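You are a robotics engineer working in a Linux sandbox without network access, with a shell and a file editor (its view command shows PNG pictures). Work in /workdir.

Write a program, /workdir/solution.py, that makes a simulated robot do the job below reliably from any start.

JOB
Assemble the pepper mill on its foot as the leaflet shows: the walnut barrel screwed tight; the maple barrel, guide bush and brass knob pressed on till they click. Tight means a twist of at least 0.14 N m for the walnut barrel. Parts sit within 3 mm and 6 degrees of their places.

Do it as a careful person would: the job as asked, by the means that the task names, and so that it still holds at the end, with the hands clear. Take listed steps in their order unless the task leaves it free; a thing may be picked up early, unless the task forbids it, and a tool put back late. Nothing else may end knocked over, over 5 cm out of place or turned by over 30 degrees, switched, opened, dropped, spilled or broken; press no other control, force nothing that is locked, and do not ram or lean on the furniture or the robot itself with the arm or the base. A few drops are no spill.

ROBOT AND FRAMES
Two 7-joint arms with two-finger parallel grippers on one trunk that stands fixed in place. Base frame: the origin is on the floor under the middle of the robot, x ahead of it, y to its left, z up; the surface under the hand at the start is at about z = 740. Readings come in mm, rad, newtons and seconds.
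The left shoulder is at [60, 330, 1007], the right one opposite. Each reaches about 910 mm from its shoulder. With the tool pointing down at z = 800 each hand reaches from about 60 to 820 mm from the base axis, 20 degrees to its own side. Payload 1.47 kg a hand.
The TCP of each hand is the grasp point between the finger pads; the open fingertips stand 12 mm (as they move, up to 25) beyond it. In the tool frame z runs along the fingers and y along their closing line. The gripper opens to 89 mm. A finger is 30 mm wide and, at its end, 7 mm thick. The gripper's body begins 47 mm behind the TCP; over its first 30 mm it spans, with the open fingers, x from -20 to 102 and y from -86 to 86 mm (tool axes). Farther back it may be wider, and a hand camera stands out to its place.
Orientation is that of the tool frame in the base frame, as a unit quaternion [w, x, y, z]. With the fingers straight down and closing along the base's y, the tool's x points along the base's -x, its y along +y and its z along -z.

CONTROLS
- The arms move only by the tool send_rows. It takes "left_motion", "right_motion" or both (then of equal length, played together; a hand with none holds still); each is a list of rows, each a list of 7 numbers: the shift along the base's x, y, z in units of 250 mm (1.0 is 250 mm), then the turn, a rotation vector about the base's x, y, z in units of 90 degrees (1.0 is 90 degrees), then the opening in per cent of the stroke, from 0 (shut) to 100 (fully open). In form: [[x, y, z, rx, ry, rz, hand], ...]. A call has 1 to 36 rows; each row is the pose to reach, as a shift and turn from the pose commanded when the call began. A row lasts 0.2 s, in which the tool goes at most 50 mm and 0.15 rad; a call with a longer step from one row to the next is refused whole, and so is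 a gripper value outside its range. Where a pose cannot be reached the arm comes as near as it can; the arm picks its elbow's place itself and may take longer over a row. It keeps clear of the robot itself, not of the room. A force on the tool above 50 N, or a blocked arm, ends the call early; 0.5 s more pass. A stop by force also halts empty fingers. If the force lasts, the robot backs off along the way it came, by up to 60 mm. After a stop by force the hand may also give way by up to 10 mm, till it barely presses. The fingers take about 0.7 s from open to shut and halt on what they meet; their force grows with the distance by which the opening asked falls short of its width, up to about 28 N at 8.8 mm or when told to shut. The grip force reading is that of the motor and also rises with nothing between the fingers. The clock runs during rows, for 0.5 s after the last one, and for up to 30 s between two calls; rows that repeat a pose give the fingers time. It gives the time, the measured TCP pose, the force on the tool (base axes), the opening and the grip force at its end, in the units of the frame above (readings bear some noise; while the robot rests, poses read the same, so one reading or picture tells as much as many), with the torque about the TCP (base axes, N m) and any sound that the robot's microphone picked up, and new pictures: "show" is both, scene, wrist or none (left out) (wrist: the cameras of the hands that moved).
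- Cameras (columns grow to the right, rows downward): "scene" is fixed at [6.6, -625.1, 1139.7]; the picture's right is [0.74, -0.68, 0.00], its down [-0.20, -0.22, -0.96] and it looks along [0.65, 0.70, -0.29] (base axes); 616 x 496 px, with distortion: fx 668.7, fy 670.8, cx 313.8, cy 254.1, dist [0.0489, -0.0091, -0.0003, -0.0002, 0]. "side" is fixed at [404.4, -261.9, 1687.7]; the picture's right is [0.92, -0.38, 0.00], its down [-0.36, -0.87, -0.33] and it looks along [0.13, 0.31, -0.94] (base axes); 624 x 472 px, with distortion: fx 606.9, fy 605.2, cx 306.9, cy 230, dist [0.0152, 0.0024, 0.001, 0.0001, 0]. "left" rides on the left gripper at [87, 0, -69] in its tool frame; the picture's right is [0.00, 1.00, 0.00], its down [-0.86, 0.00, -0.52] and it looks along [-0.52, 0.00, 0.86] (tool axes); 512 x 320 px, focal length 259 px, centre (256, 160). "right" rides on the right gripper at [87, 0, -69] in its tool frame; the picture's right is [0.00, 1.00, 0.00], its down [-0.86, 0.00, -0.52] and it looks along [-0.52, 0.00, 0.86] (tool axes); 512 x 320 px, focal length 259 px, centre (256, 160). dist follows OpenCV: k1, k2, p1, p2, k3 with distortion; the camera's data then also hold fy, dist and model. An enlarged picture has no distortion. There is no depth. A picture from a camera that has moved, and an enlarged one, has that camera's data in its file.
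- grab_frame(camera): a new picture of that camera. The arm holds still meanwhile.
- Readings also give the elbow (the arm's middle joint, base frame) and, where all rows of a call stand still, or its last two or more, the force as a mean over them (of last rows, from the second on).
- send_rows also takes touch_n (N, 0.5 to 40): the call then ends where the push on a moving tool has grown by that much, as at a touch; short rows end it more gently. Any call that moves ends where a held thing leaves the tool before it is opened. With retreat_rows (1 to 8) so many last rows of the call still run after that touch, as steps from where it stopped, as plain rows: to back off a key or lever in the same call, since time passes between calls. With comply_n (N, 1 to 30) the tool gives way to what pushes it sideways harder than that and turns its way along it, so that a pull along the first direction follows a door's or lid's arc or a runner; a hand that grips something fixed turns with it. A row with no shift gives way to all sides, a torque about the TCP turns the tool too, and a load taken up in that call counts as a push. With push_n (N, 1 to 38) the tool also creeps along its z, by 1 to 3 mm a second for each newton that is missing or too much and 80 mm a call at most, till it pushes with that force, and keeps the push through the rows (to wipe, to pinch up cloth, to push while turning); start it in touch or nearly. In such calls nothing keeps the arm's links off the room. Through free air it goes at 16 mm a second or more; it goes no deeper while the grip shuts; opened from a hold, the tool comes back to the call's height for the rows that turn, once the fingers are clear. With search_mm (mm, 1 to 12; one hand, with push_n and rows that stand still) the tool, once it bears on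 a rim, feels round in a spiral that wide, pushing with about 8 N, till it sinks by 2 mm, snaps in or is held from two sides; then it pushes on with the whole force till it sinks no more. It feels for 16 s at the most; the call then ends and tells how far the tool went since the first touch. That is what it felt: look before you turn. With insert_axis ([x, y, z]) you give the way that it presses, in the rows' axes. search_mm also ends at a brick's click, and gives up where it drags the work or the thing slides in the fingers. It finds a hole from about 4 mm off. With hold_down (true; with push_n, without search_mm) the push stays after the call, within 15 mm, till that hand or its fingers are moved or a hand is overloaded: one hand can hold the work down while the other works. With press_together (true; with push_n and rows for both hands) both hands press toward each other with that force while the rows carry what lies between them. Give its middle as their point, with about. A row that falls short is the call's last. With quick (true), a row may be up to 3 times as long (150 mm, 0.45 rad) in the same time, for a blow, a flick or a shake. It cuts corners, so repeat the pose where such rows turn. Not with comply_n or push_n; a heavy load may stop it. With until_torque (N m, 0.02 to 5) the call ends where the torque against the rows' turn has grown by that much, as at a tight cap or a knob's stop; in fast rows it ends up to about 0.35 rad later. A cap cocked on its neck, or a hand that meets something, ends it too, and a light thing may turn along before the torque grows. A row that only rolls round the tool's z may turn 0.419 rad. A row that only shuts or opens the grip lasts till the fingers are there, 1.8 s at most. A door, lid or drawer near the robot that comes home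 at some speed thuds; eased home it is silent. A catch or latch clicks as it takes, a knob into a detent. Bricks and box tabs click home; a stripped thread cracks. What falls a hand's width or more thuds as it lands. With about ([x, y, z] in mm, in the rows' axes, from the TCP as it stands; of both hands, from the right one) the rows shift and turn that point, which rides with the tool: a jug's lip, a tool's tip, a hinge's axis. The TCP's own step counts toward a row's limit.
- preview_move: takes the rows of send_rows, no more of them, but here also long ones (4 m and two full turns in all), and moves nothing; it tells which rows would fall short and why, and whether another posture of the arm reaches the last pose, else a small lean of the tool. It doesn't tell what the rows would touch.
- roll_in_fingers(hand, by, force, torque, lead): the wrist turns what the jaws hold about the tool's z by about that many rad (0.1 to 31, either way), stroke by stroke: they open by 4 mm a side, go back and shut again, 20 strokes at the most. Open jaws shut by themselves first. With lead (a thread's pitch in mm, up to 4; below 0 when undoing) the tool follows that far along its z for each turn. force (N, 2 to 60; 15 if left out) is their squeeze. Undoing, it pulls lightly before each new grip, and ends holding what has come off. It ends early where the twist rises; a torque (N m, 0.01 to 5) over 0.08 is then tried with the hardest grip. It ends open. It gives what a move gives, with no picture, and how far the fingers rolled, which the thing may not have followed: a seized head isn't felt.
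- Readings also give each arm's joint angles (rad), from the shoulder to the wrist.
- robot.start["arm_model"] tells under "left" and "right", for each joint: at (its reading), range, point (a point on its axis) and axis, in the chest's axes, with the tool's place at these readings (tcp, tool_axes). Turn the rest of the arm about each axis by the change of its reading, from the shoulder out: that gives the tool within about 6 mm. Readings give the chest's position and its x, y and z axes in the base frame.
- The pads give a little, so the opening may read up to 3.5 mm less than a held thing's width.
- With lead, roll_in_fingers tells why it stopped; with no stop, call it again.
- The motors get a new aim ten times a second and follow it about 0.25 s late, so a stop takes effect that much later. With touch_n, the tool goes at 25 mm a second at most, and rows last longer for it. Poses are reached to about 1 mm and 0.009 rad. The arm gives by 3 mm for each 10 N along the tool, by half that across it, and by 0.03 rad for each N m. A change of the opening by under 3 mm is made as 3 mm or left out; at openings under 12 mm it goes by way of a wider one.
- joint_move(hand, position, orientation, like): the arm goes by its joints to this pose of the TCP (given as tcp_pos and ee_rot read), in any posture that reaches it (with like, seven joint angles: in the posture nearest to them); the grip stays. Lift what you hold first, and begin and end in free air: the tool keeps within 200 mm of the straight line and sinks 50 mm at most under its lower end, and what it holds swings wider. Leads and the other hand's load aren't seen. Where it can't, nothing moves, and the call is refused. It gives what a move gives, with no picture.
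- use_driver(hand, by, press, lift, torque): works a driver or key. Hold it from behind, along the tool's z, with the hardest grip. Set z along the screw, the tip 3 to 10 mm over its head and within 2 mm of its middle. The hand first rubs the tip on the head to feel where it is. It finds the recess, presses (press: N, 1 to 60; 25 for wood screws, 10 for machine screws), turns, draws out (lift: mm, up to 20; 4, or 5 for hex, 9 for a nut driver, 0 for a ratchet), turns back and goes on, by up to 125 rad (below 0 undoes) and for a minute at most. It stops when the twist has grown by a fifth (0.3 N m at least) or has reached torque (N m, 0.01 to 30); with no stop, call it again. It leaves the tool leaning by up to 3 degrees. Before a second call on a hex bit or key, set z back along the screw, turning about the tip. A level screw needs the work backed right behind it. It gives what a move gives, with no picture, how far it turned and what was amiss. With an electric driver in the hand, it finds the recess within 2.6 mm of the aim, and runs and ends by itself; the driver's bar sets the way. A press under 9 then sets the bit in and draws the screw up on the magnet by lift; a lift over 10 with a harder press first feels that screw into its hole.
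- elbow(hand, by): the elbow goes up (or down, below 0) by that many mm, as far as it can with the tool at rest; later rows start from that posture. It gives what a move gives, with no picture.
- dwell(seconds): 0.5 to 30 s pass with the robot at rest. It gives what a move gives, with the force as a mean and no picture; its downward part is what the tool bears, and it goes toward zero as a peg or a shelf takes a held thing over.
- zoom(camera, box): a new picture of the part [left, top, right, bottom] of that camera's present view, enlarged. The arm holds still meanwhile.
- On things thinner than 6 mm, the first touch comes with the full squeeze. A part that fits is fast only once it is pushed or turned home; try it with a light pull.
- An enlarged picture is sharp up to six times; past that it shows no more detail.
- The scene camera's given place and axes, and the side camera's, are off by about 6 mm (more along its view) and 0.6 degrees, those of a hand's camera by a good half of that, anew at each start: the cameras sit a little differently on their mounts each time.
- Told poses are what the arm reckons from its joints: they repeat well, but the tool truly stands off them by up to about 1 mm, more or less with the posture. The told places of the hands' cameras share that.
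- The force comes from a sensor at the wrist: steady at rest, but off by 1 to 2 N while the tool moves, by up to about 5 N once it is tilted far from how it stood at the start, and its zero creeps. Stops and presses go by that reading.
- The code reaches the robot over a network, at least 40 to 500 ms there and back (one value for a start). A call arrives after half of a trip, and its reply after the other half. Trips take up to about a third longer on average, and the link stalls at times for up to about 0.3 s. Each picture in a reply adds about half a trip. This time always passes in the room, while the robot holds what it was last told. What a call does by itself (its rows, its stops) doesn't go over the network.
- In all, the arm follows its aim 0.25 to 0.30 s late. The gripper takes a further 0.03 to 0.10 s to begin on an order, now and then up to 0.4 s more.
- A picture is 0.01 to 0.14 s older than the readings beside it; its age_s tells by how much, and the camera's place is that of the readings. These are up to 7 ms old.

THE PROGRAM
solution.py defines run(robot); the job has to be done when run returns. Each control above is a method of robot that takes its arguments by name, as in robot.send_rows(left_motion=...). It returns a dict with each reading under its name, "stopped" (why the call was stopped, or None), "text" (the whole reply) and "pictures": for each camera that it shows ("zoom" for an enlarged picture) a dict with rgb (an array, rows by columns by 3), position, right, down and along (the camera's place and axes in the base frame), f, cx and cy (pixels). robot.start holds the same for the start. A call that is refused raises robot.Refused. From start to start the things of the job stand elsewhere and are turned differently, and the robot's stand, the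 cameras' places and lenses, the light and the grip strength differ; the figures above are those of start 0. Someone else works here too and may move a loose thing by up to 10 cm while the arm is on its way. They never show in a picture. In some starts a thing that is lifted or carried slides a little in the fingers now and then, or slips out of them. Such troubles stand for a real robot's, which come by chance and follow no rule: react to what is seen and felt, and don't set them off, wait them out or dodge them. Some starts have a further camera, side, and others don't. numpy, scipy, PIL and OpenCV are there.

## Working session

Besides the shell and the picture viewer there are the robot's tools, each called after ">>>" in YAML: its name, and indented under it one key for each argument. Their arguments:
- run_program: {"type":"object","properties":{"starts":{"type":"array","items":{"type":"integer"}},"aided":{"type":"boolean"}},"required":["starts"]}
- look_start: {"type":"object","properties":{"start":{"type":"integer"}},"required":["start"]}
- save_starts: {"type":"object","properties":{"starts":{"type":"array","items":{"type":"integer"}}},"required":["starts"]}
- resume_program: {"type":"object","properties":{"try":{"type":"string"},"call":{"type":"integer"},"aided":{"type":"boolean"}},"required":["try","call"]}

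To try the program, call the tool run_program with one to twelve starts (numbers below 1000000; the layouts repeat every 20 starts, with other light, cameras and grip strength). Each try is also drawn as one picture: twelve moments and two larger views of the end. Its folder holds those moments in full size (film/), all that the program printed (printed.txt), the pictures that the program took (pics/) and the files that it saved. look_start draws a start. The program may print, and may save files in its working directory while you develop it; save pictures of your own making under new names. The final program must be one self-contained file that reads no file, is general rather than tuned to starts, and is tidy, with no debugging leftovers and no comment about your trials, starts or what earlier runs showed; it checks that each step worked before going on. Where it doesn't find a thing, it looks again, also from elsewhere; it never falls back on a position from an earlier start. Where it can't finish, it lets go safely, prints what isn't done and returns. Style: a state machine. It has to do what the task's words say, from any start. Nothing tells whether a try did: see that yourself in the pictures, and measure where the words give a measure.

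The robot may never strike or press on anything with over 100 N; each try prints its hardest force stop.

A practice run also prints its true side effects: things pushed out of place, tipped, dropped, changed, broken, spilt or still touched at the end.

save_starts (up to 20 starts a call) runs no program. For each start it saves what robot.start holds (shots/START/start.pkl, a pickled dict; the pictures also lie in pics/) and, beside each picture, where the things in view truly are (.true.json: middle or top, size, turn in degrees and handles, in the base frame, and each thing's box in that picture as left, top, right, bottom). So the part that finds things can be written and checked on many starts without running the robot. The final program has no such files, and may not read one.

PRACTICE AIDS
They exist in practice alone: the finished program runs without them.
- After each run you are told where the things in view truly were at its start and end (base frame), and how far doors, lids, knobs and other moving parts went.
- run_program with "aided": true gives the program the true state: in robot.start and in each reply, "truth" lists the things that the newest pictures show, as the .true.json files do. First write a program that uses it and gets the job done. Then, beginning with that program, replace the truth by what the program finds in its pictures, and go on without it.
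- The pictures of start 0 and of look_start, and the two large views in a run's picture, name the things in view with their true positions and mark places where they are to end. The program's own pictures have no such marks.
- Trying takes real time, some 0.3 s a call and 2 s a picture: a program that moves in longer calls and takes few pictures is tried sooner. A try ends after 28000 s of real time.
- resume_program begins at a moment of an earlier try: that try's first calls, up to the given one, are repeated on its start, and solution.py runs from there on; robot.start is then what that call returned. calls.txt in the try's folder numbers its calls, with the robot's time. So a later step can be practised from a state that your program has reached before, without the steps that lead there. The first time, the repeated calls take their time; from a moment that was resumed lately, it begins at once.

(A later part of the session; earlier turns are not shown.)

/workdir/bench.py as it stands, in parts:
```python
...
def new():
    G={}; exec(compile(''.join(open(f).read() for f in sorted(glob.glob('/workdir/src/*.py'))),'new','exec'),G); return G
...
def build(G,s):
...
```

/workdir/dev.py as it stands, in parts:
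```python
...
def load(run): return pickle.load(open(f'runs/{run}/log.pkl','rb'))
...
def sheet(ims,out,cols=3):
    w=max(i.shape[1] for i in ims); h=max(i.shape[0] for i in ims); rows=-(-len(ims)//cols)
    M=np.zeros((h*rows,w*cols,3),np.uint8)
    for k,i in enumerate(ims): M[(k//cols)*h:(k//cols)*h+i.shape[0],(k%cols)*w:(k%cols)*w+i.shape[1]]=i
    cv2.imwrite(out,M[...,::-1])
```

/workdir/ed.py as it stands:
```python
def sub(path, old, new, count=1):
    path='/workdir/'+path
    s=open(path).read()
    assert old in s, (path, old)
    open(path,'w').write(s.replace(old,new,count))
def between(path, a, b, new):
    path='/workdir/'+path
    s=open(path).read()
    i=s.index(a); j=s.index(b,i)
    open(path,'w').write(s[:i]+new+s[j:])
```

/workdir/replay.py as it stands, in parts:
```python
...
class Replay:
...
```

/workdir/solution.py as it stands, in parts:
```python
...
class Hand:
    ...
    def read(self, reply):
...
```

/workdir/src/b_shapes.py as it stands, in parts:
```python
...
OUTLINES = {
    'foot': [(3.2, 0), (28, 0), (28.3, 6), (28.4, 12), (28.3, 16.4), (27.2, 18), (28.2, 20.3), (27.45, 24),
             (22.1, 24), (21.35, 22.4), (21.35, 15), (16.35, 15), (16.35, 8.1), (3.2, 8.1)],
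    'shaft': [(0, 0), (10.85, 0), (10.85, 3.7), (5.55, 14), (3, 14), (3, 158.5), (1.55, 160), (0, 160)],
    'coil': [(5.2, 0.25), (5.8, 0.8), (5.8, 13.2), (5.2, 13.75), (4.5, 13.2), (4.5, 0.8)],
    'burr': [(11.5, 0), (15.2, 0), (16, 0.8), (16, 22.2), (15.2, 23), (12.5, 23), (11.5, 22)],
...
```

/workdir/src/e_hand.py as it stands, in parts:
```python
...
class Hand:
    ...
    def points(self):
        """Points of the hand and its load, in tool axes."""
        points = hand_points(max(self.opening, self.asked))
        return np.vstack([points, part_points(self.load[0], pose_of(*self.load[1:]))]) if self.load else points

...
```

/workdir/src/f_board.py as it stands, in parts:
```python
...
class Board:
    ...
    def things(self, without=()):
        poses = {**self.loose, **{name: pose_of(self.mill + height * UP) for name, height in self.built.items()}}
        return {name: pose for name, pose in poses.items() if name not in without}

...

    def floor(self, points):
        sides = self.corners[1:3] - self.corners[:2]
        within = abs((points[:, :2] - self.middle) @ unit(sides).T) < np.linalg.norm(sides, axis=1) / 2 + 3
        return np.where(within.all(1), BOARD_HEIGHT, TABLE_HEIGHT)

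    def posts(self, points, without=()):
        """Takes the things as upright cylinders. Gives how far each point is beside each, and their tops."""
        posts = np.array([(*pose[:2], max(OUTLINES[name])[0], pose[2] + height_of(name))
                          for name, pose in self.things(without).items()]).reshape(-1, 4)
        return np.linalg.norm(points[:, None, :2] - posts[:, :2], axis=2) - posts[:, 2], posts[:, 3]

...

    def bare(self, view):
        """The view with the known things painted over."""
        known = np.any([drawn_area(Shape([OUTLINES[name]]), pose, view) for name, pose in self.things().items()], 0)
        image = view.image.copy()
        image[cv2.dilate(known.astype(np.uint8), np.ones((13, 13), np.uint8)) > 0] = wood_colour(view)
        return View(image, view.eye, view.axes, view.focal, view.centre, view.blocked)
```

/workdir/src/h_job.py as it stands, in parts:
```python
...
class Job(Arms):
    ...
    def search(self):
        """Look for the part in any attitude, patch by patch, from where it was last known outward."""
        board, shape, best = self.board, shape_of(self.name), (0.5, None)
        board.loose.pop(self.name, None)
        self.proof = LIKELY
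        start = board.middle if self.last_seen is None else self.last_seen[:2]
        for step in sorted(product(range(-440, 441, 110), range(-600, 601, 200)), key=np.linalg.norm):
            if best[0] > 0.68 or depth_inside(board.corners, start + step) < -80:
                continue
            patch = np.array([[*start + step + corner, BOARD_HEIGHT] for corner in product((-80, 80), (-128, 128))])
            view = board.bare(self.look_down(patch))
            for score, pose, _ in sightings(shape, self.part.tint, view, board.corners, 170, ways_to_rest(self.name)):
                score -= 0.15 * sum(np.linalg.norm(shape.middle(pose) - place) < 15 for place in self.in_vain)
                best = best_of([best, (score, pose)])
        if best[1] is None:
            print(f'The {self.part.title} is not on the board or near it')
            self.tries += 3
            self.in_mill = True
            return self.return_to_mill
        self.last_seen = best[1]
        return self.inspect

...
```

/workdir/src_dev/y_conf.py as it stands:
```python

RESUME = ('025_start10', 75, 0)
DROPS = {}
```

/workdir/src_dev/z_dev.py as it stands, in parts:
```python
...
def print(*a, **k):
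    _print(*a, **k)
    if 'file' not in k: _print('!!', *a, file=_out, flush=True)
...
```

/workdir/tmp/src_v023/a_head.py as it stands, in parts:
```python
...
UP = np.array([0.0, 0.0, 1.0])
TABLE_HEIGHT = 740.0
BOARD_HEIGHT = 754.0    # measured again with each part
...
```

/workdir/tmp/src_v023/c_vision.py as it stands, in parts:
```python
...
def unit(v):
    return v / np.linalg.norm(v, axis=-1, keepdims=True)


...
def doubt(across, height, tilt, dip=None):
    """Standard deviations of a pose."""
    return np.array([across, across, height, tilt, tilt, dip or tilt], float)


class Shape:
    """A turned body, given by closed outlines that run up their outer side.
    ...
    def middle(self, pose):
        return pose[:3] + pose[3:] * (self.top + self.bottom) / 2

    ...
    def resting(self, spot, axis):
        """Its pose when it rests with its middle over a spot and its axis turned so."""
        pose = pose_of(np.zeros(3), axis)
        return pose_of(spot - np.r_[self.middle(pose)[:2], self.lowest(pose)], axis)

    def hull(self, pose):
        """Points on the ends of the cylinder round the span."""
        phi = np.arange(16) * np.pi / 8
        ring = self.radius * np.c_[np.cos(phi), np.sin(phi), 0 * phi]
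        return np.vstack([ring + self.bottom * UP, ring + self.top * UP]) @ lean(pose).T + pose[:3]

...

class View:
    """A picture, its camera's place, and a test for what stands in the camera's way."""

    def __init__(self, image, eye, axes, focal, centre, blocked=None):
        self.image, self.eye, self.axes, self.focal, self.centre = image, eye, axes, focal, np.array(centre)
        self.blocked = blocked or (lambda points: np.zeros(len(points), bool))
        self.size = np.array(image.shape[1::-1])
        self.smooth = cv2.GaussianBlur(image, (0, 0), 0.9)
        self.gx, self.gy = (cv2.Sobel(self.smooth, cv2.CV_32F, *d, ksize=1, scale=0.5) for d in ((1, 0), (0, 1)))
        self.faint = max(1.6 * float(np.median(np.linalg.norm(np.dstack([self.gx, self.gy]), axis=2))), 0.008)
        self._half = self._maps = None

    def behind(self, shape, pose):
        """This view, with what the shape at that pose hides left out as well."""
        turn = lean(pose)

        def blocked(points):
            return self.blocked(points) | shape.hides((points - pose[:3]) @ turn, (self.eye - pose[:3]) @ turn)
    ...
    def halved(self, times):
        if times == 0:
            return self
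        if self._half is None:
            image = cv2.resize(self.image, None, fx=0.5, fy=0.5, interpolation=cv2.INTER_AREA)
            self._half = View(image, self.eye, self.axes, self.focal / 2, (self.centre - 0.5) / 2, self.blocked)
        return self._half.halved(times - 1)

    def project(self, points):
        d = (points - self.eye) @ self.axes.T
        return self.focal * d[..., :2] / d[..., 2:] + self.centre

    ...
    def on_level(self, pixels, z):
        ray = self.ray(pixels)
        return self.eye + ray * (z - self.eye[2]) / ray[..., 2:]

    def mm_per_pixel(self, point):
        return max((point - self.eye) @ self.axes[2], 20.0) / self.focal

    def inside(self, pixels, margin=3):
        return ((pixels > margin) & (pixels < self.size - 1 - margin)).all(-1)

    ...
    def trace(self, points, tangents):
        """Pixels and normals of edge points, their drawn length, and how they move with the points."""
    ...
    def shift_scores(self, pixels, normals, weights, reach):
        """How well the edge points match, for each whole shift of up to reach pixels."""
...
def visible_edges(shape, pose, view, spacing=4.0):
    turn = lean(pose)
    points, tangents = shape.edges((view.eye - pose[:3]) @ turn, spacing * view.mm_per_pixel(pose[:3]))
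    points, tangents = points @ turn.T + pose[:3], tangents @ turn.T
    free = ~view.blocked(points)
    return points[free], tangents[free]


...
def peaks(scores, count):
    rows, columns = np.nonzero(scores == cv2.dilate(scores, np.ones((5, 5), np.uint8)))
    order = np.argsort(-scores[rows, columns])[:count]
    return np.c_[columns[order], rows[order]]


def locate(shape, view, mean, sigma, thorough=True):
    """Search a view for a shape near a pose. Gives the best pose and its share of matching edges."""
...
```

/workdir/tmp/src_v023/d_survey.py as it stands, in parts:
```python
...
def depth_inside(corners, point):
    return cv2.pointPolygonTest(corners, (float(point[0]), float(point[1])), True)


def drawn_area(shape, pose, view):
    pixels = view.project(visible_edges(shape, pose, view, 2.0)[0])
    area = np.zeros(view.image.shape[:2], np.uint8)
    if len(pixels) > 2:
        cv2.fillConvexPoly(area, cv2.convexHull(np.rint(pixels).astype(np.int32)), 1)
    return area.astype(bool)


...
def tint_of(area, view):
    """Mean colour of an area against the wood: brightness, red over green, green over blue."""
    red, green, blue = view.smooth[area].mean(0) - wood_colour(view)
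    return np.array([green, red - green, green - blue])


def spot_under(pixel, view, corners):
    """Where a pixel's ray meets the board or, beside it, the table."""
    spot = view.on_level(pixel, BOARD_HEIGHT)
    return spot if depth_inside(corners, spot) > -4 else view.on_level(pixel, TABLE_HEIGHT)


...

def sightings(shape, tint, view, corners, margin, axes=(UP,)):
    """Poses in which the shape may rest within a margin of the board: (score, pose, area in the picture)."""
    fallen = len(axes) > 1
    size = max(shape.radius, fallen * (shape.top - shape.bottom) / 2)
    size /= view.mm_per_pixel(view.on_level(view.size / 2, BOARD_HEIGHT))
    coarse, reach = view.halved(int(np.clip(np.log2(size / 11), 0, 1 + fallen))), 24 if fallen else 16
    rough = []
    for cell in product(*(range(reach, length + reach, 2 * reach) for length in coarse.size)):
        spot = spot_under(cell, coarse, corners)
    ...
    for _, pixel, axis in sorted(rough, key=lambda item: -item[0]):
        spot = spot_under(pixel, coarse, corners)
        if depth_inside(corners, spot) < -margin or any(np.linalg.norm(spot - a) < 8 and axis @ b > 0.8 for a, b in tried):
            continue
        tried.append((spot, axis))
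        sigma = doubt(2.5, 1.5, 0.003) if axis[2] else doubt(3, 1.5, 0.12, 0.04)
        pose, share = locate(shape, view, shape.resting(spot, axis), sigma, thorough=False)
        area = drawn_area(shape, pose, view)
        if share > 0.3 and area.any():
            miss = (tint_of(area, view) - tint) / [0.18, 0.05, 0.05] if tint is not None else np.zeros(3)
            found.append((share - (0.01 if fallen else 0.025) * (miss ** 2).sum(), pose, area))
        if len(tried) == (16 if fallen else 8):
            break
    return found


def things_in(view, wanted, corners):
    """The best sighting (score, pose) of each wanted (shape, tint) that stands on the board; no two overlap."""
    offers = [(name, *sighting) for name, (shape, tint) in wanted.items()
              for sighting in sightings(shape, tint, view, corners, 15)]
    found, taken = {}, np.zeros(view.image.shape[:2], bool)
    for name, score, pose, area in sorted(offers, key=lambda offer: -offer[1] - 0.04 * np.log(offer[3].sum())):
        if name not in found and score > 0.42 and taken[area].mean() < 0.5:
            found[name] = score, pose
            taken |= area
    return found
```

View /workdir/tmp/s.png

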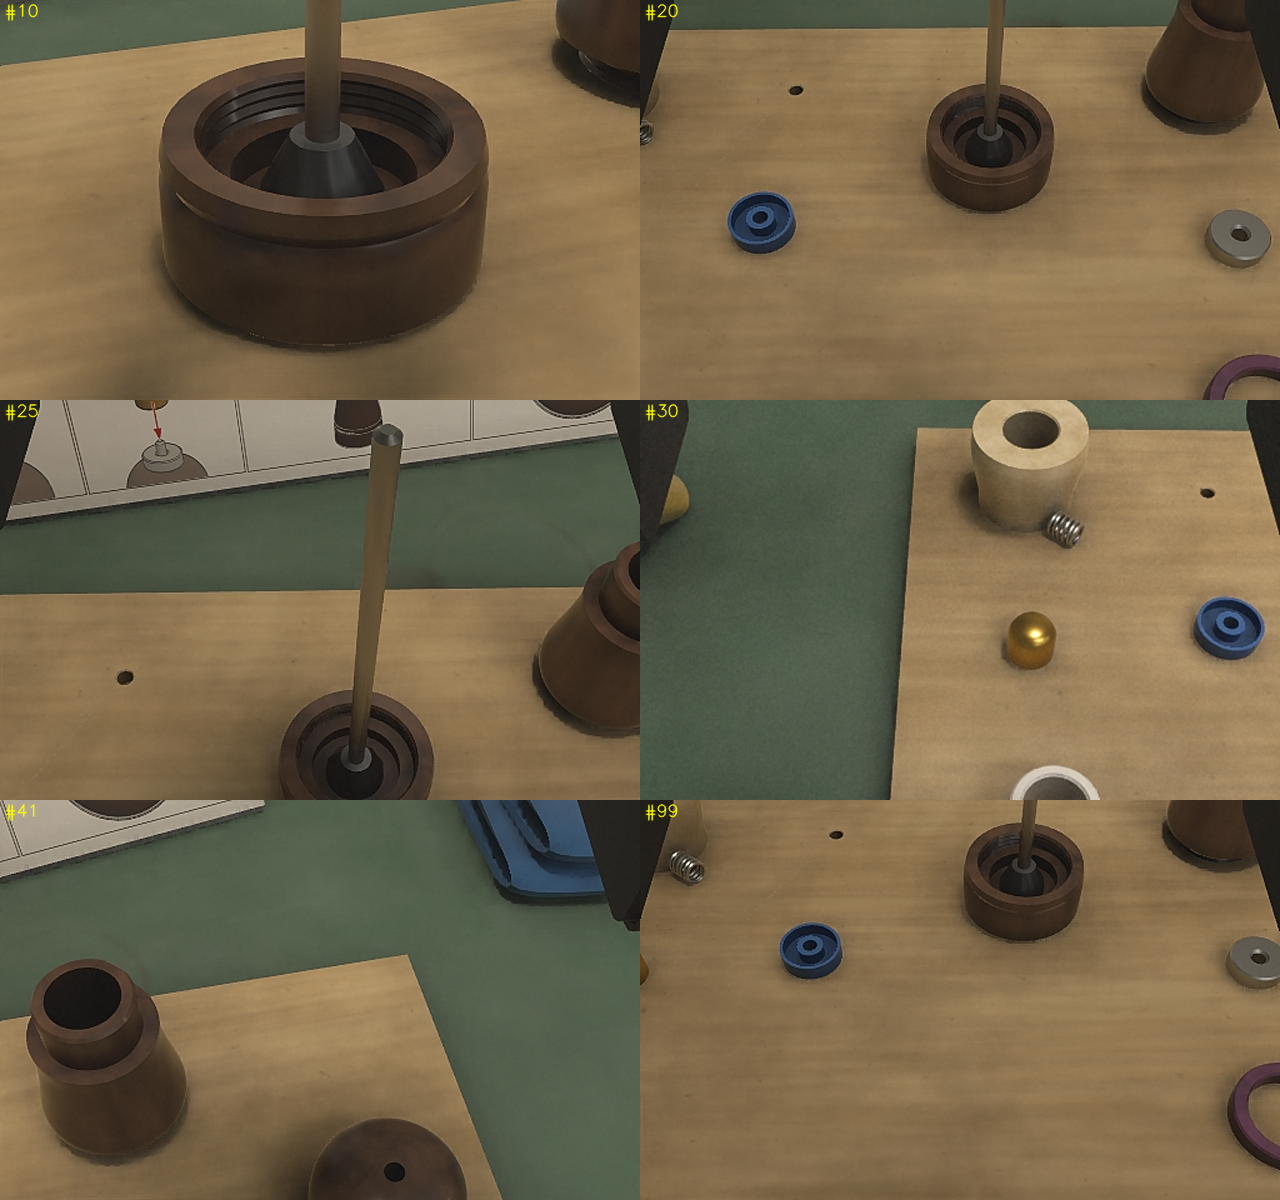

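```bash
cd /workdir && cat slips.py | head -20; python3 slips.py 2>/dev/null | cut -c1-200 | tail -40; grep -l "slipped" runs/*/printed.txt | wc -l; ls runs | wc -l
```

```text
import pickle, sys, glob, numpy as np
np.set_printoptions(precision=1, suppress=True, linewidth=200)
for d in sorted(glob.glob('runs/%s*' % sys.argv[1])):
    try: start, log = pickle.load(open(d + '/replies.pkl', 'rb'))
    except Exception as e: continue
    for i, (m, kw, rep) in enumerate(log):
        if isinstance(rep, dict) and 'left the tool' in (rep.get('stopped') or ''):
            side = 'left' if 'left_motion' in kw else 'right'
            print(d, '#', i + 1, rep['stopped'][:60])
            for j in range(i - 4, i + 1):
                m2, kw2, r2 = log[j]
                if m2 == 'send_rows':
                    rows = np.array(kw2.get(side + '_motion', [[0]*7]))
                    print('   ', j + 1, 'n', len(rows), 'last', rows[-1, :3] * 250, rows[-1, 3:6] * 90, 't %.1f' % r2['time'], 'pos', np.array(r2[side + '_tcp_pos']), 'op', r2[side + '_opening'], 'gf', r2[side + '_grip_force'])
                else: print('   ', j + 1, m2, 't', r2.get('time'))
10
54
```

```bash
cd /workdir && python3 - <<'E'
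import pickle
start,log=pickle.load(open('runs/026_start10/replies.pkl','rb'))
for t in log[29][2]['truth']:
    if 'coil' in t['name']: print(t)
print(log[29][1])
E
```

```text
{'name': 'coil spring', 'centre': [619.0, 118.0, 760.0], 'size': [12.0, 12.0, 14.0], 'yaw': -38.0, 'tilt': 90, 'foot_top_z': [752.0, 768.0]}
{'camera': 'left', 'box': [148, 120, 369, 258]}
```

```bash
cd /workdir && python3 - <<'E'
import pickle,glob,numpy as np
for d in sorted(glob.glob('runs/*')):
    try: start,log=pickle.load(open(d+'/replies.pkl','rb'))
    except Exception: continue
    for i,(m,kw,rep) in enumerate(log):
        if isinstance(rep,dict) and 'left the tool' in (rep.get('stopped') or ''):
            side='left' if 'left_motion' in kw else 'right'
            op=[l[2][side+'_opening'] for l in log[:i] if isinstance(l[2],dict) and side+'_opening' in l[2]][-1]
            pos=np.array(rep[side+'_tcp_pos'])
            key={5:'shaft',6:'shaft',11:'coil',12:'coil',54:'head',55:'head',53:'maple',52:'maple',32:'burr',31:'burr',28:'seat',27:'seat',47:'band',46:'band',33:'walnut',34:'walnut',26:'collar',25:'collar',20:'knob',19:'knob'}.get(round(op),'?')
            tr=None
            for l in log[i+1:i+40]:
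                if isinstance(l[2],dict):
                    for t in l[2].get('truth') or []:
                        if key in t['name'] and not (key=='coil' and 'seat' in t['name']): tr=tr or t
            print(d[5:],i+1,key,op,pos.round(),tr and (tr['centre'],tr['tilt']))
E
```

```text
020_start11 67 coil 12.0 [589.  -4. 979.] None
020_start12 42 shaft 6.1 [ 486.   85. 1010.] ([503.0, -7.0, 765.0], 90)
020_start13 71 coil 11.1 [545. 154. 976.] ([511.0, 166.0, 6.0], 90)
020_start18 378 head 53.6 [ 392. -127.  959.] ([393.0, -129.0, 771.0], 0)
023_start11 74 coil 12.0 [527.   3. 967.] ([532.0, 6.0, 761.0], 0)
024_start1 75 coil 12.0 [483.  50. 966.] ([417.0, -26.0, 760.0], 90)
024_start10 460 head 54.5 [ 582. -242.  870.] ([561.0, -210.0, 771.0], 0)
024_start13 71 coil 11.1 [517. 134. 798.] ([498.0, 140.0, 760.0], 90)
025_start10 75 coil 11.9 [590. -35. 968.] ([619.0, 118.0, 760.0], 90)
```

```bash
cd /workdir && for r in 024_start1 024_start13; do echo $r; awk '/slipped/{f=1} /== choose burr/{f=0} f' runs/$r/trace.txt | grep -v -- '->' | grep -v survey | cut -c1-200 | head -42; done
```

```text
024_start1
!! Setback: the coil spring slipped out of the fingers
== recover coil  #75 t=128
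== calibrate coil  #81 t=141
== search coil  #81 t=141
  #84 tile 0.71 [418.5  -17.97 759.7   -0.55  -0.84   0.01] 0.54 [422.22 -27.97 760.23  -0.93   0.36   0.03] 0.46 [415.33 -23.83 753.68   0.    -0.     1.  ]
== inspect coil  #84 t=150
  #89 see coil   [412.4  -30.87 759.66] lean [0.61 0.79 0.02] d [ 1.58 -1.2  -0.18] share 0.65  TRUE [417.0, -26.0] z[752.0, 768.0] t90
  #89 see coil   [415.08 -26.88 758.39] lean [0.52 0.86 0.02] d [ 4.26  2.79 -1.44] share 0.59  TRUE [417.0, -26.0] z[752.0, 768.0] t90
  #89 inspect [414.13 -27.39 759.82   0.53   0.85  -0.  ]
== choose coil  #89 t=162
  #90 choose left pose [414.13 -27.39 759.82   0.53   0.85  -0.  ] pick turn 103 x 0.87 mill turn 45
== pick coil  #90 t=166
  #92 see coil   [413.11 -29.72 760.69] lean [0.54 0.84 0.01] d [-1.03 -2.33  0.86] share 0.50  TRUE [417.0, -26.0] z[752.0, 768.0] t90
  #94 see coil   [413.22 -29.43 759.93] lean [0.55 0.83 0.02] d [0.26 0.52 0.1 ] share 0.55  TRUE [417.0, -26.0] z[752.0, 768.0] t90
  #96 see coil   [412.98 -29.66 758.75] lean [0.54 0.84 0.01] d [-0.03  0.13 -0.71] share 0.51  TRUE [417.0, -26.0] z[752.0, 768.0] t90
  #97 sink left touched False pos [427.2   -7.83 780.65] load  F [-0.4 -0.4  1. ] op 29.7
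  #98 grip left asked 8 opening 11.5 pos [427.1   -8.03 780.75]
== put_down coil  #98 t=183
  #101 sink left touched False pos [414.4   18.27 791.45] load [430.03  32.38 765.91] F [-0.4  0.3 -0.1] op 11.5
    #102 send_rows ["stopped in row 8 (left hand): the force on the tool changed by as much as was asked; the commanded pose now lies on the row's line, as far along as th"]
  #102 sink left touched True pos [414.9   17.07 784.05] load [430.53  31.18 758.51] F [-0.6  0.3  0.5] op 11.5
  #103 grip left asked 25 opening 24.8 pos [415.    17.17 784.15]
  #104 put_down [430.  32. 754.   0.   0.   1.] turn 86 x -0.50
  #109 swing left [ 0.89 -0.18 -0.32  1.9  -0.06  1.41 -2.56]
== calibrate coil  #112 t=216
== search coil  #112 t=216
  #115 tile 0.68 [429.84  29.48 753.77   0.     0.     1.  ] 0.67 [427.29  29.47 756.21  -0.     0.     1.  ] 0.62 [436.98  29.19 759.5   -0.99   0.03   0.12]
== inspect coil  #115 t=226
  #119 see coil   [431.19  29.33 752.1 ] lean [ 2.4 -1. ] d [ 1.35 -0.15 -1.67] share 0.70  TRUE [431.0, 29.0] z[754.0, 768.0] t0
  #119 see coil   [427.27  29.9  756.44] lean [ 2.4 -1. ] d [-2.58  0.42  2.67] share 0.84  TRUE [431.0, 29.0] z[754.0, 768.0] t0
  #119 inspect [428.65  29.17 754.     0.     0.     1.  ]
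== choose coil  #119 t=233
  #119 choose left pose [428.65  29.17 754.     0.     0.     1.  ] pick turn 45 x -0.60 mill turn 45
== sight_mill coil  #119 t=233
  #122 see foot   [562.18   5.35 921.34] lean [-0.1  0. ] d [ 0.84  0.14 -0.66] share 0.97  TRUE [561.0, 5.0] z[754.0, 778.0] t0
  #124 see foot   [560.83   6.37 921.63] lean [0.2 0. ] d [-0.44  0.93 -0.28] share 0.88  TRUE [561.0, 5.0] z[754.0, 778.0] t0
== pick coil  #124 t=241
  #126 see coil   [430.13  29.82 754.68] lean [0.5 0. ] d [1.48 0.65 0.68] share 0.65  TRUE [431.0, 29.0] z[754.0, 768.0] t0
  #128 see coil   [429.18  30.22 753.86] lean [-0.3 -0. ] d [-1.68  0.32 -0.14] share 0.74  TRUE [431.0, 29.0] z[754.0, 768.0] t0
  #130 see coil   [431.74  30.44 754.08] lean [-0.4 -0. ] d [0.2  0.1  1.22] share 0.59  TRUE [431.0, 29.0] z[754.0, 768.0] t0
  #131 sink left touched False pos [422.95  29.62 785.24] load  F [-0.4  0.4  0.4] op 30.4
  #132 grip left asked 8 opening 11.5 pos [422.95  29.52 785.24]
024_start13
!! Setback: the coil spring slipped out of the fingers
== recover coil  #71 t=122
  #72 grip left asked 21 opening 21.2 pos [516.84 134.59 799.49]
== calibrate coil  #78 t=138
== search coil  #78 t=138
  #81 tile 0.74 [503.77 142.13 759.    -0.93  -0.37   0.  ] 0.63 [497.65 133.72 759.03  -0.38   0.92  -0.08] 0.44 [553.23 275.92 760.12  -0.44   0.9    0.05]
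== inspect coil  #81 t=149
  #85 see coil   [487.51 136.92 763.55] lean [ 0.92  0.38 -0.02] d [-3.26 -0.    4.49] share 0.70  TRUE [498.0, 140.0] z[752.0, 768.0] t90
  #85 see coil   [489.57 137.15 761.43] lean [ 0.93  0.37 -0.03] d [-1.21  0.23  2.38] share 0.73  TRUE [498.0, 140.0] z[752.0, 768.0] t90
  #85 inspect [489.88 136.9  759.95   0.92   0.38  -0.01]
== choose coil  #85 t=155
  #85 choose left pose [502.81 142.27 759.79  -0.92  -0.38   0.01] pick turn 226 x 0.87 mill turn 315
== pick coil  #85 t=155
  #87 swing left [-0.15 -0.36  0.01  2.13  0.    1.37  0.94]
  #89 see coil   [504.5  144.2  759.75] lean [-0.92 -0.39  0.02] d [ 1.69  1.92 -0.04] share 0.62  TRUE [498.0, 140.0] z[752.0, 768.0] t90
  #91 see coil   [502.02 143.4  759.99] lean [-0.93 -0.38  0.04] d [-2.47 -0.79  0.2 ] share 0.65  TRUE [498.0, 140.0] z[752.0, 768.0] t90
  #93 see coil   [502.63 142.78 759.74] lean [-0.92 -0.39  0.02] d [-1.04 -1.24  1.79] share 0.66  TRUE [498.0, 140.0] z[752.0, 768.0] t90
  #94 sink left touched False pos [478.94 132.76 779.96] load  F [-0.3  0.  -3. ] op 29.6
  #95 grip left asked 8 opening 11.1 pos [478.94 133.66 780.06]
== put_down coil  #95 t=182
  #98 sink left touched False pos [475.44 152.76 791.76] load [470.23 132.88 765.62] F [ 0.6  0.4 -0.1] op 11.1
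    #99 send_rows ["stopped in row 8 (left hand): the force on the tool changed by as much as was asked; the commanded pose now lies on the row's line, as far along as th"]
  #99 sink left touched True pos [475.34 153.26 784.86] load [470.19 133.34 758.74] F [0.8 0.4 0. ] op 11.1
  #100 grip left asked 25 opening 24.8 pos [475.34 153.26 784.86]
  #101 put_down [469.89 133.11 754.     0.     0.     1.  ] turn 273 x -0.49
  #104 swing left [ 0.46 -0.06 -0.36  2.01  0.5   1.32  1.23]
  #106 swing left [ 0.24 -0.38 -0.31  2.13 -0.12  1.38 -2.6 ]
== calibrate coil  #111 t=228
== search coil  #111 t=228
  #114 tile 0.68 [471.83 134.38 753.11   0.     0.     1.  ] 0.35 [488.42 270.86 758.77  -0.74   0.68   0.02]
== inspect coil  #114 t=238
  #118 see coil   [475.73 134.36 748.38] lean [ 0.4 -0.4] d [ 3.9  -0.03 -4.73] share 0.73  TRUE [471.0, 134.0] z[754.0, 768.0] t0
  #118 see coil   [473.83 131.92 750.71] lean [ 0.2 -0.4] d [ 2.   -2.46 -2.39] share 0.71  TRUE [471.0, 134.0] z[754.0, 768.0] t0
  #118 inspect [472.27 132.76 754.     0.     0.     1.  ]
== choose coil  #118 t=245
  #118 choose left pose [472.27 132.76 754.     0.     0.     1.  ] pick turn 45 x -0.60 mill turn 45
== sight_mill coil  #118 t=245
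  #121 see foot   [601.42 106.13 922.  ] lean [-0.4  0.2] d [ 0.69 -1.99  0.  ] share 0.96  TRUE [601.0, 107.0] z[754.0, 778.0] t0
  #123 see foot   [602.4  107.6  921.68] lean [-1.3 -1.4] d [ 0.98  1.48 -0.32] share 0.86  TRUE [601.0, 107.0] z[754.0, 778.0] t0
== pick coil  #123 t=252
  #125 see coil   [471.28 132.97 753.84] lean [-0.2 -0.2] d [-0.99  0.21 -0.16] share 0.73  TRUE [471.0, 134.0] z[754.0, 768.0] t0
  #127 see coil   [470.14 133.24 753.69] lean [0.2 0.3] d [-0.98  0.33 -0.31] share 0.73  TRUE [471.0, 134.0] z[754.0, 768.0] t0
```

```bash
cd /workdir && cat > tiles.py <<'E'
"""tiles.py RUN...: caches the search views of recorded runs (tmp/tiles/RUN.pkl)"""
import sys,os,pickle,numpy as np
from replay import Replay,Done
def collect(run):
    p=f'/workdir/tmp/tiles/{run}.pkl'
    if os.path.exists(p): return pickle.load(open(p,'rb'))
    os.makedirs('/workdir/tmp/tiles',exist_ok=True); os.chdir('/workdir/tmp')
    G={}; exec(compile(open(f'/workdir/runs/{run}/solution.py').read(),'sol','exec'),G); R=Replay(run,10**6); out=[]
    G['_print']=lambda *a,**k:None
    H=G['Hand']; lk=H.look; J=G['Job']; cur={}
    def look(s,*a):
        v=lk(s,*a); j=cur.get('job')
        if j:
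            tr=[t for k,t in G['REC'].truth.items() if j.name in k and not (j.name=='coil' and 'seat' in k)]
            out.append(dict(run=run,i=R.i,state=cur['state'],name=j.name,rgb=np.rint(np.exp(v.image)-40).astype(np.uint8),cam=(v.eye,v.axes,v.focal,v.centre),
                hand=dict(side=s.side,pos=s.pos,rot=s.rot,opening=s.opening,eye=s.eye),beh=[],tag=('shape_of',(j.name,)),board={k:(dict(x) if isinstance(x,dict) else x) for k,x in j.board.__dict__.items()},true=tr[0] if tr else None,last_seen=j.last_seen))
        return v
    H.look=look
    for m in ('search','inspect'):
        def mk(m,f):
            def g(s):
                cur.update(job=s,state=m)
                try: return f(s)
                finally: cur.clear()
            return g
        setattr(J,m,mk(m,getattr(J,m)))
    try: G['run'](R)
    except Done: pass
    pickle.dump(out,open(p,'wb')); os.chdir('/workdir'); return out
if __name__=='__main__':
    for r in sys.argv[1:]: print(r,len(collect(r)))
E
(timeout 550 python3 tiles.py 026_start10 &  timeout 550 python3 tiles.py 024_start1 024_start13 023_start11; wait)
```

```text
026_start10 48
024_start1 6
024_start13 6
023_start11 3
```

```bash
cd /workdir && cat > t6.py <<'E'
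import sys,numpy as np,cv2,time
from tiles import collect
from bench import new,build
np.set_printoptions(precision=2,suppress=True,linewidth=200)
G=new()
for run in ('026_start10','024_start1','024_start13','023_start11'):
  for s in collect(run):
    if s['state']!='search' or (run[:3]=='026' and s['i']>104): continue
    shape,v=build(G,s); c=np.array(s['true']['centre']); px=v.project(c)
    mm=v.mm_per_pixel(c); g=np.linalg.norm(np.dstack([v.gx,v.gy]),axis=2)
    b=G['Board'](); b.__dict__.update(s['board'])
    known=np.any([G['drawn_area'](G['Shape']([G['OUTLINES'][n]]),p,v) for n,p in b.things().items()],0)
    k=int(9/v.mm_per_pixel(v.on_level(v.size/2,754)))|1
    m=cv2.medianBlur(np.clip(g*1000,0,255).astype(np.uint8),k)/1000
    j,i=np.mgrid[:m.shape[0],:m.shape[1]]; near=np.hypot(i-px[0],j-px[1])<14/mm
    print(run,s['i'],'mmpp %.2f faint %.3f'%(mm,v.faint),'coil busy %.3f'%(m[near].max() if v.inside(px,0) else 0),'elsewhere %.3f'%m[~near&~known].max(),'known %.3f'%m[known&~near].max(initial=0))
E
python3 t6.py
```

```text
026_start10 20 mmpp 0.59 faint 0.015 coil busy 0.000 elsewhere 0.098 known 0.189
026_start10 22 mmpp 0.69 faint 0.015 coil busy 0.000 elsewhere 0.079 known 0.255
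026_start10 25 mmpp 0.49 faint 0.013 coil busy 0.000 elsewhere 0.174 known 0.125
026_start10 27 mmpp 0.54 faint 0.012 coil busy 0.000 elsewhere 0.073 known 0.134
026_start10 30 mmpp 0.58 faint 0.018 coil busy 0.208 elsewhere 0.084 known 0.200
026_start10 33 mmpp 0.80 faint 0.015 coil busy 0.000 elsewhere 0.065 known 0.119
026_start10 35 mmpp 0.66 faint 0.013 coil busy 0.000 elsewhere 0.081 known 0.086
026_start10 38 mmpp 0.68 faint 0.020 coil busy 0.000 elsewhere 0.094 known 0.255
026_start10 41 mmpp 0.42 faint 0.012 coil busy 0.000 elsewhere 0.125 known 0.054
026_start10 53 mmpp 0.48 faint 0.013 coil busy 0.000 elsewhere 0.128 known 0.072
026_start10 66 mmpp 0.46 faint 0.017 coil busy 0.000 elsewhere 0.251 known 0.056
026_start10 68 mmpp 0.55 faint 0.020 coil busy 0.180 elsewhere 0.095 known 0.190
026_start10 71 mmpp 0.43 faint 0.011 coil busy 0.000 elsewhere 0.133 known 0.056
026_start10 83 mmpp 0.43 faint 0.009 coil busy 0.000 elsewhere 0.255 known 0.085
026_start10 85 mmpp 0.52 faint 0.014 coil busy 0.000 elsewhere 0.125 known 0.136
026_start10 87 mmpp 0.39 faint 0.010 coil busy 0.000 elsewhere 0.146 known 0.045
026_start10 90 mmpp 0.43 faint 0.019 coil busy 0.000 elsewhere 0.255 known 0.044
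026_start10 93 mmpp 0.48 faint 0.013 coil busy 0.000 elsewhere 0.114 known 0.084
026_start10 96 mmpp 0.52 faint 0.019 coil busy 0.255 elsewhere 0.144 known 0.171
026_start10 99 mmpp 0.63 faint 0.015 coil busy 0.183 elsewhere 0.093 known 0.220
026_start10 101 mmpp 0.59 faint 0.013 coil busy 0.000 elsewhere 0.075 known 0.126
026_start10 104 mmpp 0.62 faint 0.018 coil busy 0.173 elsewhere 0.203 known 0.238
024_start1 84 mmpp 0.51 faint 0.020 coil busy 0.178 elsewhere 0.145 known 0.222
024_start1 115 mmpp 0.56 faint 0.021 coil busy 0.143 elsewhere 0.162 known 0.205
024_start13 81 mmpp 0.55 faint 0.016 coil busy 0.189 elsewhere 0.108 known 0.223
024_start13 114 mmpp 0.56 faint 0.016 coil busy 0.159 elsewhere 0.139 known 0.219
023_start11 83 mmpp 0.57 faint 0.016 coil busy 0.204 elsewhere 0.110 known 0.232
```

```bash
cd /workdir && python3 - <<'E'
from ed import *
sub('src/c_vision.py','''    """A picture, its camera's place, and a test for what stands in the camera's way."""

    def __init__(self, image, eye, axes, focal, centre, blocked=None):
        self.image, self.eye, self.axes, self.focal, self.centre = image, eye, axes, focal, np.array(centre)
''','''    """A picture, its camera's place, and a test for what stands in the camera's way.

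    known marks pixels that are accounted for; only bold edges count in a view that has such marks.
    """

    def __init__(self, image, eye, axes, focal, centre, blocked=None, known=None):
        self.image, self.eye, self.axes, self.focal, self.centre = image, eye, axes, focal, np.array(centre)
        self.known = known
''')
sub('src/c_vision.py','''        self._half = self._maps = None
''','''        if known is not None:
            self.gx[known > 0] = self.gy[known > 0] = 0
            self.faint *= BOLD
        self._half = self._maps = None
''')
sub('src/c_vision.py','''            image = cv2.resize(self.image, None, fx=0.5, fy=0.5, interpolation=cv2.INTER_AREA)
            self._half = View(image, self.eye, self.axes, self.focal / 2, (self.centre - 0.5) / 2, self.blocked)
''','''            image, known = (x if x is None else cv2.resize(x, None, fx=0.5, fy=0.5, interpolation=cv2.INTER_AREA)
                            for x in (self.image, self.known))
            self._half = View(image, self.eye, self.axes, self.focal / 2, (self.centre - 0.5) / 2, self.blocked, known)
''')
sub('src/c_vision.py','''class View:
''','''BOLD = 2.5


class View:
''')
between('src/f_board.py','    def bare(self, view):','        return View(image','''    def marked(self, view):
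        """The view with the known things marked."""
        known = np.any([drawn_area(Shape([OUTLINES[name]]), pose, view) for name, pose in self.things().items()], 0)
        known = cv2.dilate(known.astype(np.float32), np.ones((7, 7), np.uint8))
''')
sub('src/f_board.py','return View(image, view.eye, view.axes, view.focal, view.centre, view.blocked)','return View(view.image, view.eye, view.axes, view.focal, view.centre, view.blocked, known)')
sub('src/h_job.py','board.bare(','board.marked(')
sub('src/d_survey.py','''        if share > 0.3 and area.any():
''','''        share *= view.inside(view.project(shape.hull(pose)), -6).mean()
        if share > 0.3 and area.any() and (view.known is None or view.known[area].mean() < 0.7):
''')
E
cat > t7.py <<'E'
import sys,numpy as np,cv2,time
from tiles import collect
from bench import new,build
np.set_printoptions(precision=0,suppress=True,linewidth=200)
G=new(); G['BOLD']=float(sys.argv[1])
for run in sys.argv[2:]:
  out=[]; false=[]
  for s in collect(run):
    if s['state']!='search' or (run[:3]=='026' and s['i']>114): continue
    shape,v=build(G,s); c=np.array(s['true']['centre']); n=s['name']
    b=G['Board'](); b.__dict__.update(s['board'])
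    f=G['sightings'](shape,G['PARTS'][n].tint,b.marked(v),b.corners,170,G['ways_to_rest'](n))
    t=[x for x in f if np.linalg.norm(shape.middle(x[1])-c)<9]; o=[x for x in f if np.linalg.norm(shape.middle(x[1])-c)>=9]
    if v.inside(v.project(c),5):
        x=max(t,key=lambda x:x[0]) if t else None
        out.append('#%d %s t%d '%(s['i'],n,s['true']['tilt'])+('%.2f z%.0f'%(x[0],x[1][5]) if x else 'MISS'))
    if o:
        x=max(o,key=lambda x:x[0]); false.append((x[0],'#%d %s %.2f %s'%(s['i'],n,x[0],shape.middle(x[1])[:2])))
  print(sys.argv[1],run,'TRUE',*out,'FALSE',*[x[1] for x in sorted(false)[::-1][:6]],sep=' | ')
E
for b in 2 3.5; do python3 t7.py $b 026_start10 024_start1 024_start13 023_start11 > tmp/o$b.txt & done; wait; cat tmp/o2.txt tmp/o3.5.txt
```

```text
2 | 026_start10 | TRUE | #30 coil t90 MISS | #68 coil t90 MISS | #96 coil t90 MISS | #99 coil t90 0.65 z-0 | #104 coil t90 MISS | FALSE | #96 coil 0.73 [793.  40.] | #83 coil 0.63 [800.  54.] | #25 coil 0.61 [769. 112.] | #71 coil 0.58 [851. -20.] | #68 coil 0.57 [759. 156.] | #66 coil 0.56 [764. 186.]
2 | 024_start1 | TRUE | #84 coil t90 0.62 z-0 | #115 coil t0 0.59 z1 | FALSE | #115 coil 0.45 [443.  29.]
2 | 024_start13 | TRUE | #81 coil t90 0.67 z-0 | #114 coil t0 0.63 z1 | FALSE
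2 | 023_start11 | TRUE | #83 coil t0 0.63 z1 | FALSE | #83 coil 0.48 [548.   7.]
3.5 | 026_start10 | TRUE | #30 coil t90 MISS | #68 coil t90 MISS | #96 coil t90 MISS | #99 coil t90 0.56 z-0 | #104 coil t90 MISS | FALSE | #66 coil 0.84 [873. 201.] | #71 coil 0.64 [860. -17.] | #96 coil 0.61 [793.  40.] | #25 coil 0.57 [769. 112.] | #68 coil 0.53 [761. 156.] | #90 coil 0.51 [789. 172.]
3.5 | 024_start1 | TRUE | #84 coil t90 0.50 z-0 | #115 coil t0 0.46 z1 | FALSE | #115 coil 0.37 [443.  29.]
3.5 | 024_start13 | TRUE | #81 coil t90 0.59 z-0 | #114 coil t0 0.55 z1 | FALSE
3.5 | 023_start11 | TRUE | #83 coil t0 0.55 z1 | FALSE
```

```bash
cd /workdir && python3 - <<'E'
from ed import *
sub('src/c_vision.py','''    """A picture, its camera's place, and a test for what stands in the camera's way.

    known marks pixels that are accounted for; only bold edges count in a view that has such marks.
    """

    def __init__(self, image, eye, axes, focal, centre, blocked=None, known=None):
        self.image, self.eye, self.axes, self.focal, self.centre = image, eye, axes, focal, np.array(centre)
        self.known = known
''','''    """A picture, its camera's place, and a test for what stands in the camera's way."""

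    def __init__(self, image, eye, axes, focal, centre, blocked=None):
        self.image, self.eye, self.axes, self.focal, self.centre = image, eye, axes, focal, np.array(centre)
''')
sub('src/c_vision.py','''        if known is not None:
            self.gx[known > 0] = self.gy[known > 0] = 0
            self.faint *= BOLD
''','')
sub('src/c_vision.py','''            image, known = (x if x is None else cv2.resize(x, None, fx=0.5, fy=0.5, interpolation=cv2.INTER_AREA)
                            for x in (self.image, self.known))
            self._half = View(image, self.eye, self.axes, self.focal / 2, (self.centre - 0.5) / 2, self.blocked, known)
''','''            image = cv2.resize(self.image, None, fx=0.5, fy=0.5, interpolation=cv2.INTER_AREA)
            self._half = View(image, self.eye, self.axes, self.focal / 2, (self.centre - 0.5) / 2, self.blocked)
''')
sub('src/c_vision.py','BOLD = 2.5\n\n\n','')
between('src/f_board.py','    def marked(self, view):','        return View(view.image','''    def oddness(self, view, width):
        """For each pixel, how well it lies amid a patch that wide which is neither board, table nor a known thing."""
        known = np.any([drawn_area(Shape([OUTLINES[name]]), pose, view) for name, pose in self.things().items()], 0)
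        known = cv2.dilate(known.astype(np.uint8), np.ones((7, 7), np.uint8)) > 0
        pixels = np.stack(np.meshgrid(*map(np.arange, view.size)), -1)
        beyond, odd = self.beyond(view.on_level(pixels, BOARD_HEIGHT)), ~known
        for ground in (beyond < 0, (beyond > 5) & (beyond < 45)):
            if (ground & ~known).any():
                red, green, blue = np.moveaxis(view.smooth - np.median(view.smooth[ground & ~known], 0), -1, 0)
                odd &= (green / 0.45) ** 2 + ((red - green) / 0.08) ** 2 + ((green - blue) / 0.09) ** 2 > 1
        size = int(width / view.mm_per_pixel(view.on_level(view.size / 2, BOARD_HEIGHT)))
        return (cv2.blur(odd - 0.5 * known, (size, size)) - 2 * cv2.blur(1.0 * odd, (3 * size, 3 * size))).astype(np.float32)
''')
sub('src/f_board.py','        return View(view.image, view.eye, view.axes, view.focal, view.centre, view.blocked, known)\n','')
between('src/f_board.py','    def floor(self, points):','    def posts','''    def beyond(self, points):
        """How far points lie outside the board's edge."""
        sides = self.corners[1:3] - self.corners[:2]
        return (abs((points[..., :2] - self.middle) @ unit(sides).T) - np.linalg.norm(sides, axis=1) / 2).max(-1)

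    def floor(self, points):
        return np.where(self.beyond(points) < 3, BOARD_HEIGHT, TABLE_HEIGHT)

''')
between('src/d_survey.py','def sightings(','def things_in','''def sightings(shape, tint, view, corners, margin, axes=(UP,), bonus=None):
    """Poses in which the shape may rest within a margin of the board: (score, pose, area in the picture).

    bonus is a picture of what to add to the score of a shape that has its middle there.
    """
    fallen = len(axes) > 1
    size = max(shape.radius, fallen * (shape.top - shape.bottom) / 2)
    size /= view.mm_per_pixel(view.on_level(view.size / 2, BOARD_HEIGHT))
    coarse, reach = view.halved(int(np.clip(np.log2(size / 11), 0, 1 + fallen))), 24 if fallen else 16
    bonus = np.zeros((1, 1), np.float32) if bonus is None else bonus
    bonus = cv2.resize(bonus, tuple(coarse.size.tolist()), interpolation=cv2.INTER_AREA)

    def bonus_round(pose, reach):
        return cv2.getRectSubPix(bonus, (2 * reach + 1, 2 * reach + 1), coarse.project(shape.middle(pose)).tolist())

    rough = []
    for cell in product(*(range(reach, length + reach, 2 * reach) for length in coarse.size)):
        spot = spot_under(cell, coarse, corners)
        if depth_inside(corners, spot) > -margin - 1.5 * reach * coarse.mm_per_pixel(spot):
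            for pose in (shape.resting(spot, axis) for axis in axes):
                pixels, normals, length, _ = coarse.trace(*visible_edges(shape, pose, coarse, 2.0))
                scores = coarse.shift_scores(pixels, normals, length, reach) + bonus_round(pose, reach)
                rough += [(scores[j, i], cell + np.array([i, j]) - reach, pose[3:]) for i, j in peaks(scores, 2)]
    tried, found = [], []
    for _, pixel, axis in sorted(rough, key=lambda item: -item[0]):
        spot = spot_under(pixel, coarse, corners)
        if depth_inside(corners, spot) < -margin or any(np.linalg.norm(spot - a) < 8 and axis @ b > 0.8 for a, b in tried):
            continue
        tried.append((spot, axis))
        sigma = doubt(2.5, 1.5, 0.003) if axis[2] else doubt(3, 1.5, 0.12, 0.04)
        pose, share = locate(shape, view, shape.resting(spot, axis), sigma, thorough=False)
        area = drawn_area(shape, pose, view)
        share *= view.inside(view.project(shape.hull(pose)), -6).mean()
        if share > 0.3 and area.any():
            miss = (tint_of(area, view) - tint) / [0.18, 0.05, 0.05] if tint is not None else np.zeros(3)
            found.append((share + bonus_round(pose, 0).item() - (0.01 if fallen else 0.025) * (miss ** 2).sum(), pose, area))
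        if len(tried) == (16 if fallen else 10):
            break
    return found


''')
sub('t7.py',"G=new(); G['BOLD']=float(sys.argv[1])","G=new(); W=float(sys.argv[1])")
sub('t7.py',"b.marked(v),b.corners,170,G['ways_to_rest'](n))","v,b.corners,170,G['ways_to_rest'](n),W*b.oddness(v,1.8*shape.radius))")
E
cat > t8.py <<'E'
import sys,numpy as np,cv2
from tiles import collect
from bench import new,build
from dev import sheet
G=new(); ims=[]
for s in collect(sys.argv[1]):
    if s['i'] in map(int,sys.argv[2:]):
        shape,v=build(G,s); b=G['Board'](); b.__dict__.update(s['board']); o=b.oddness(v,1.8*shape.radius)
        a=s['rgb'][::-1,::-1].copy(); cv2.putText(a,'#%d max %.2f'%(s['i'],o.max()),(4,16),0,.55,(255,255,0),1,cv2.LINE_AA)
        ims+=[a,np.dstack([np.clip(o*400,0,255),np.clip(o*400,0,255),np.clip(-o*200,0,255)]).astype(np.uint8)[::-1,::-1]]
sheet([cv2.resize(i,None,fx=.7,fy=.7,interpolation=cv2.INTER_AREA) for i in ims],'/workdir/tmp/s.png',4)
E
python3 t8.py 026_start10 25 30 66 68 96 99 104 110; python3 t7.py .5 026_start10 024_start1 024_start13 023_start11
```

```text
.5 | 026_start10 | TRUE | #30 coil t90 0.87 z-0 | #68 coil t90 0.80 z0 | #96 coil t90 0.93 z0 | #99 coil t90 0.66 z-0 | #104 coil t90 0.87 z-0 | FALSE | #38 coil 0.63 [416. 185.] | #41 coil 0.62 [ 829. -236.] | #25 coil 0.62 [596. -13.] | #96 coil 0.58 [644. 168.] | #30 coil 0.56 [644. 167.] | #110 coil 0.56 [ 430. -284.]
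.5 | 024_start1 | TRUE | #84 coil t90 0.95 z0 | #115 coil t0 0.96 z1 | FALSE | #115 coil 0.43 [383.  23.] | #84 coil 0.39 [526.  86.]
.5 | 024_start13 | TRUE | #81 coil t90 0.99 z-0 | #114 coil t0 0.97 z1 | FALSE | #81 coil 0.38 [546. 284.] | #114 coil -0.02 [483. 283.]
.5 | 023_start11 | TRUE | #83 coil t0 0.96 z1 | FALSE
```

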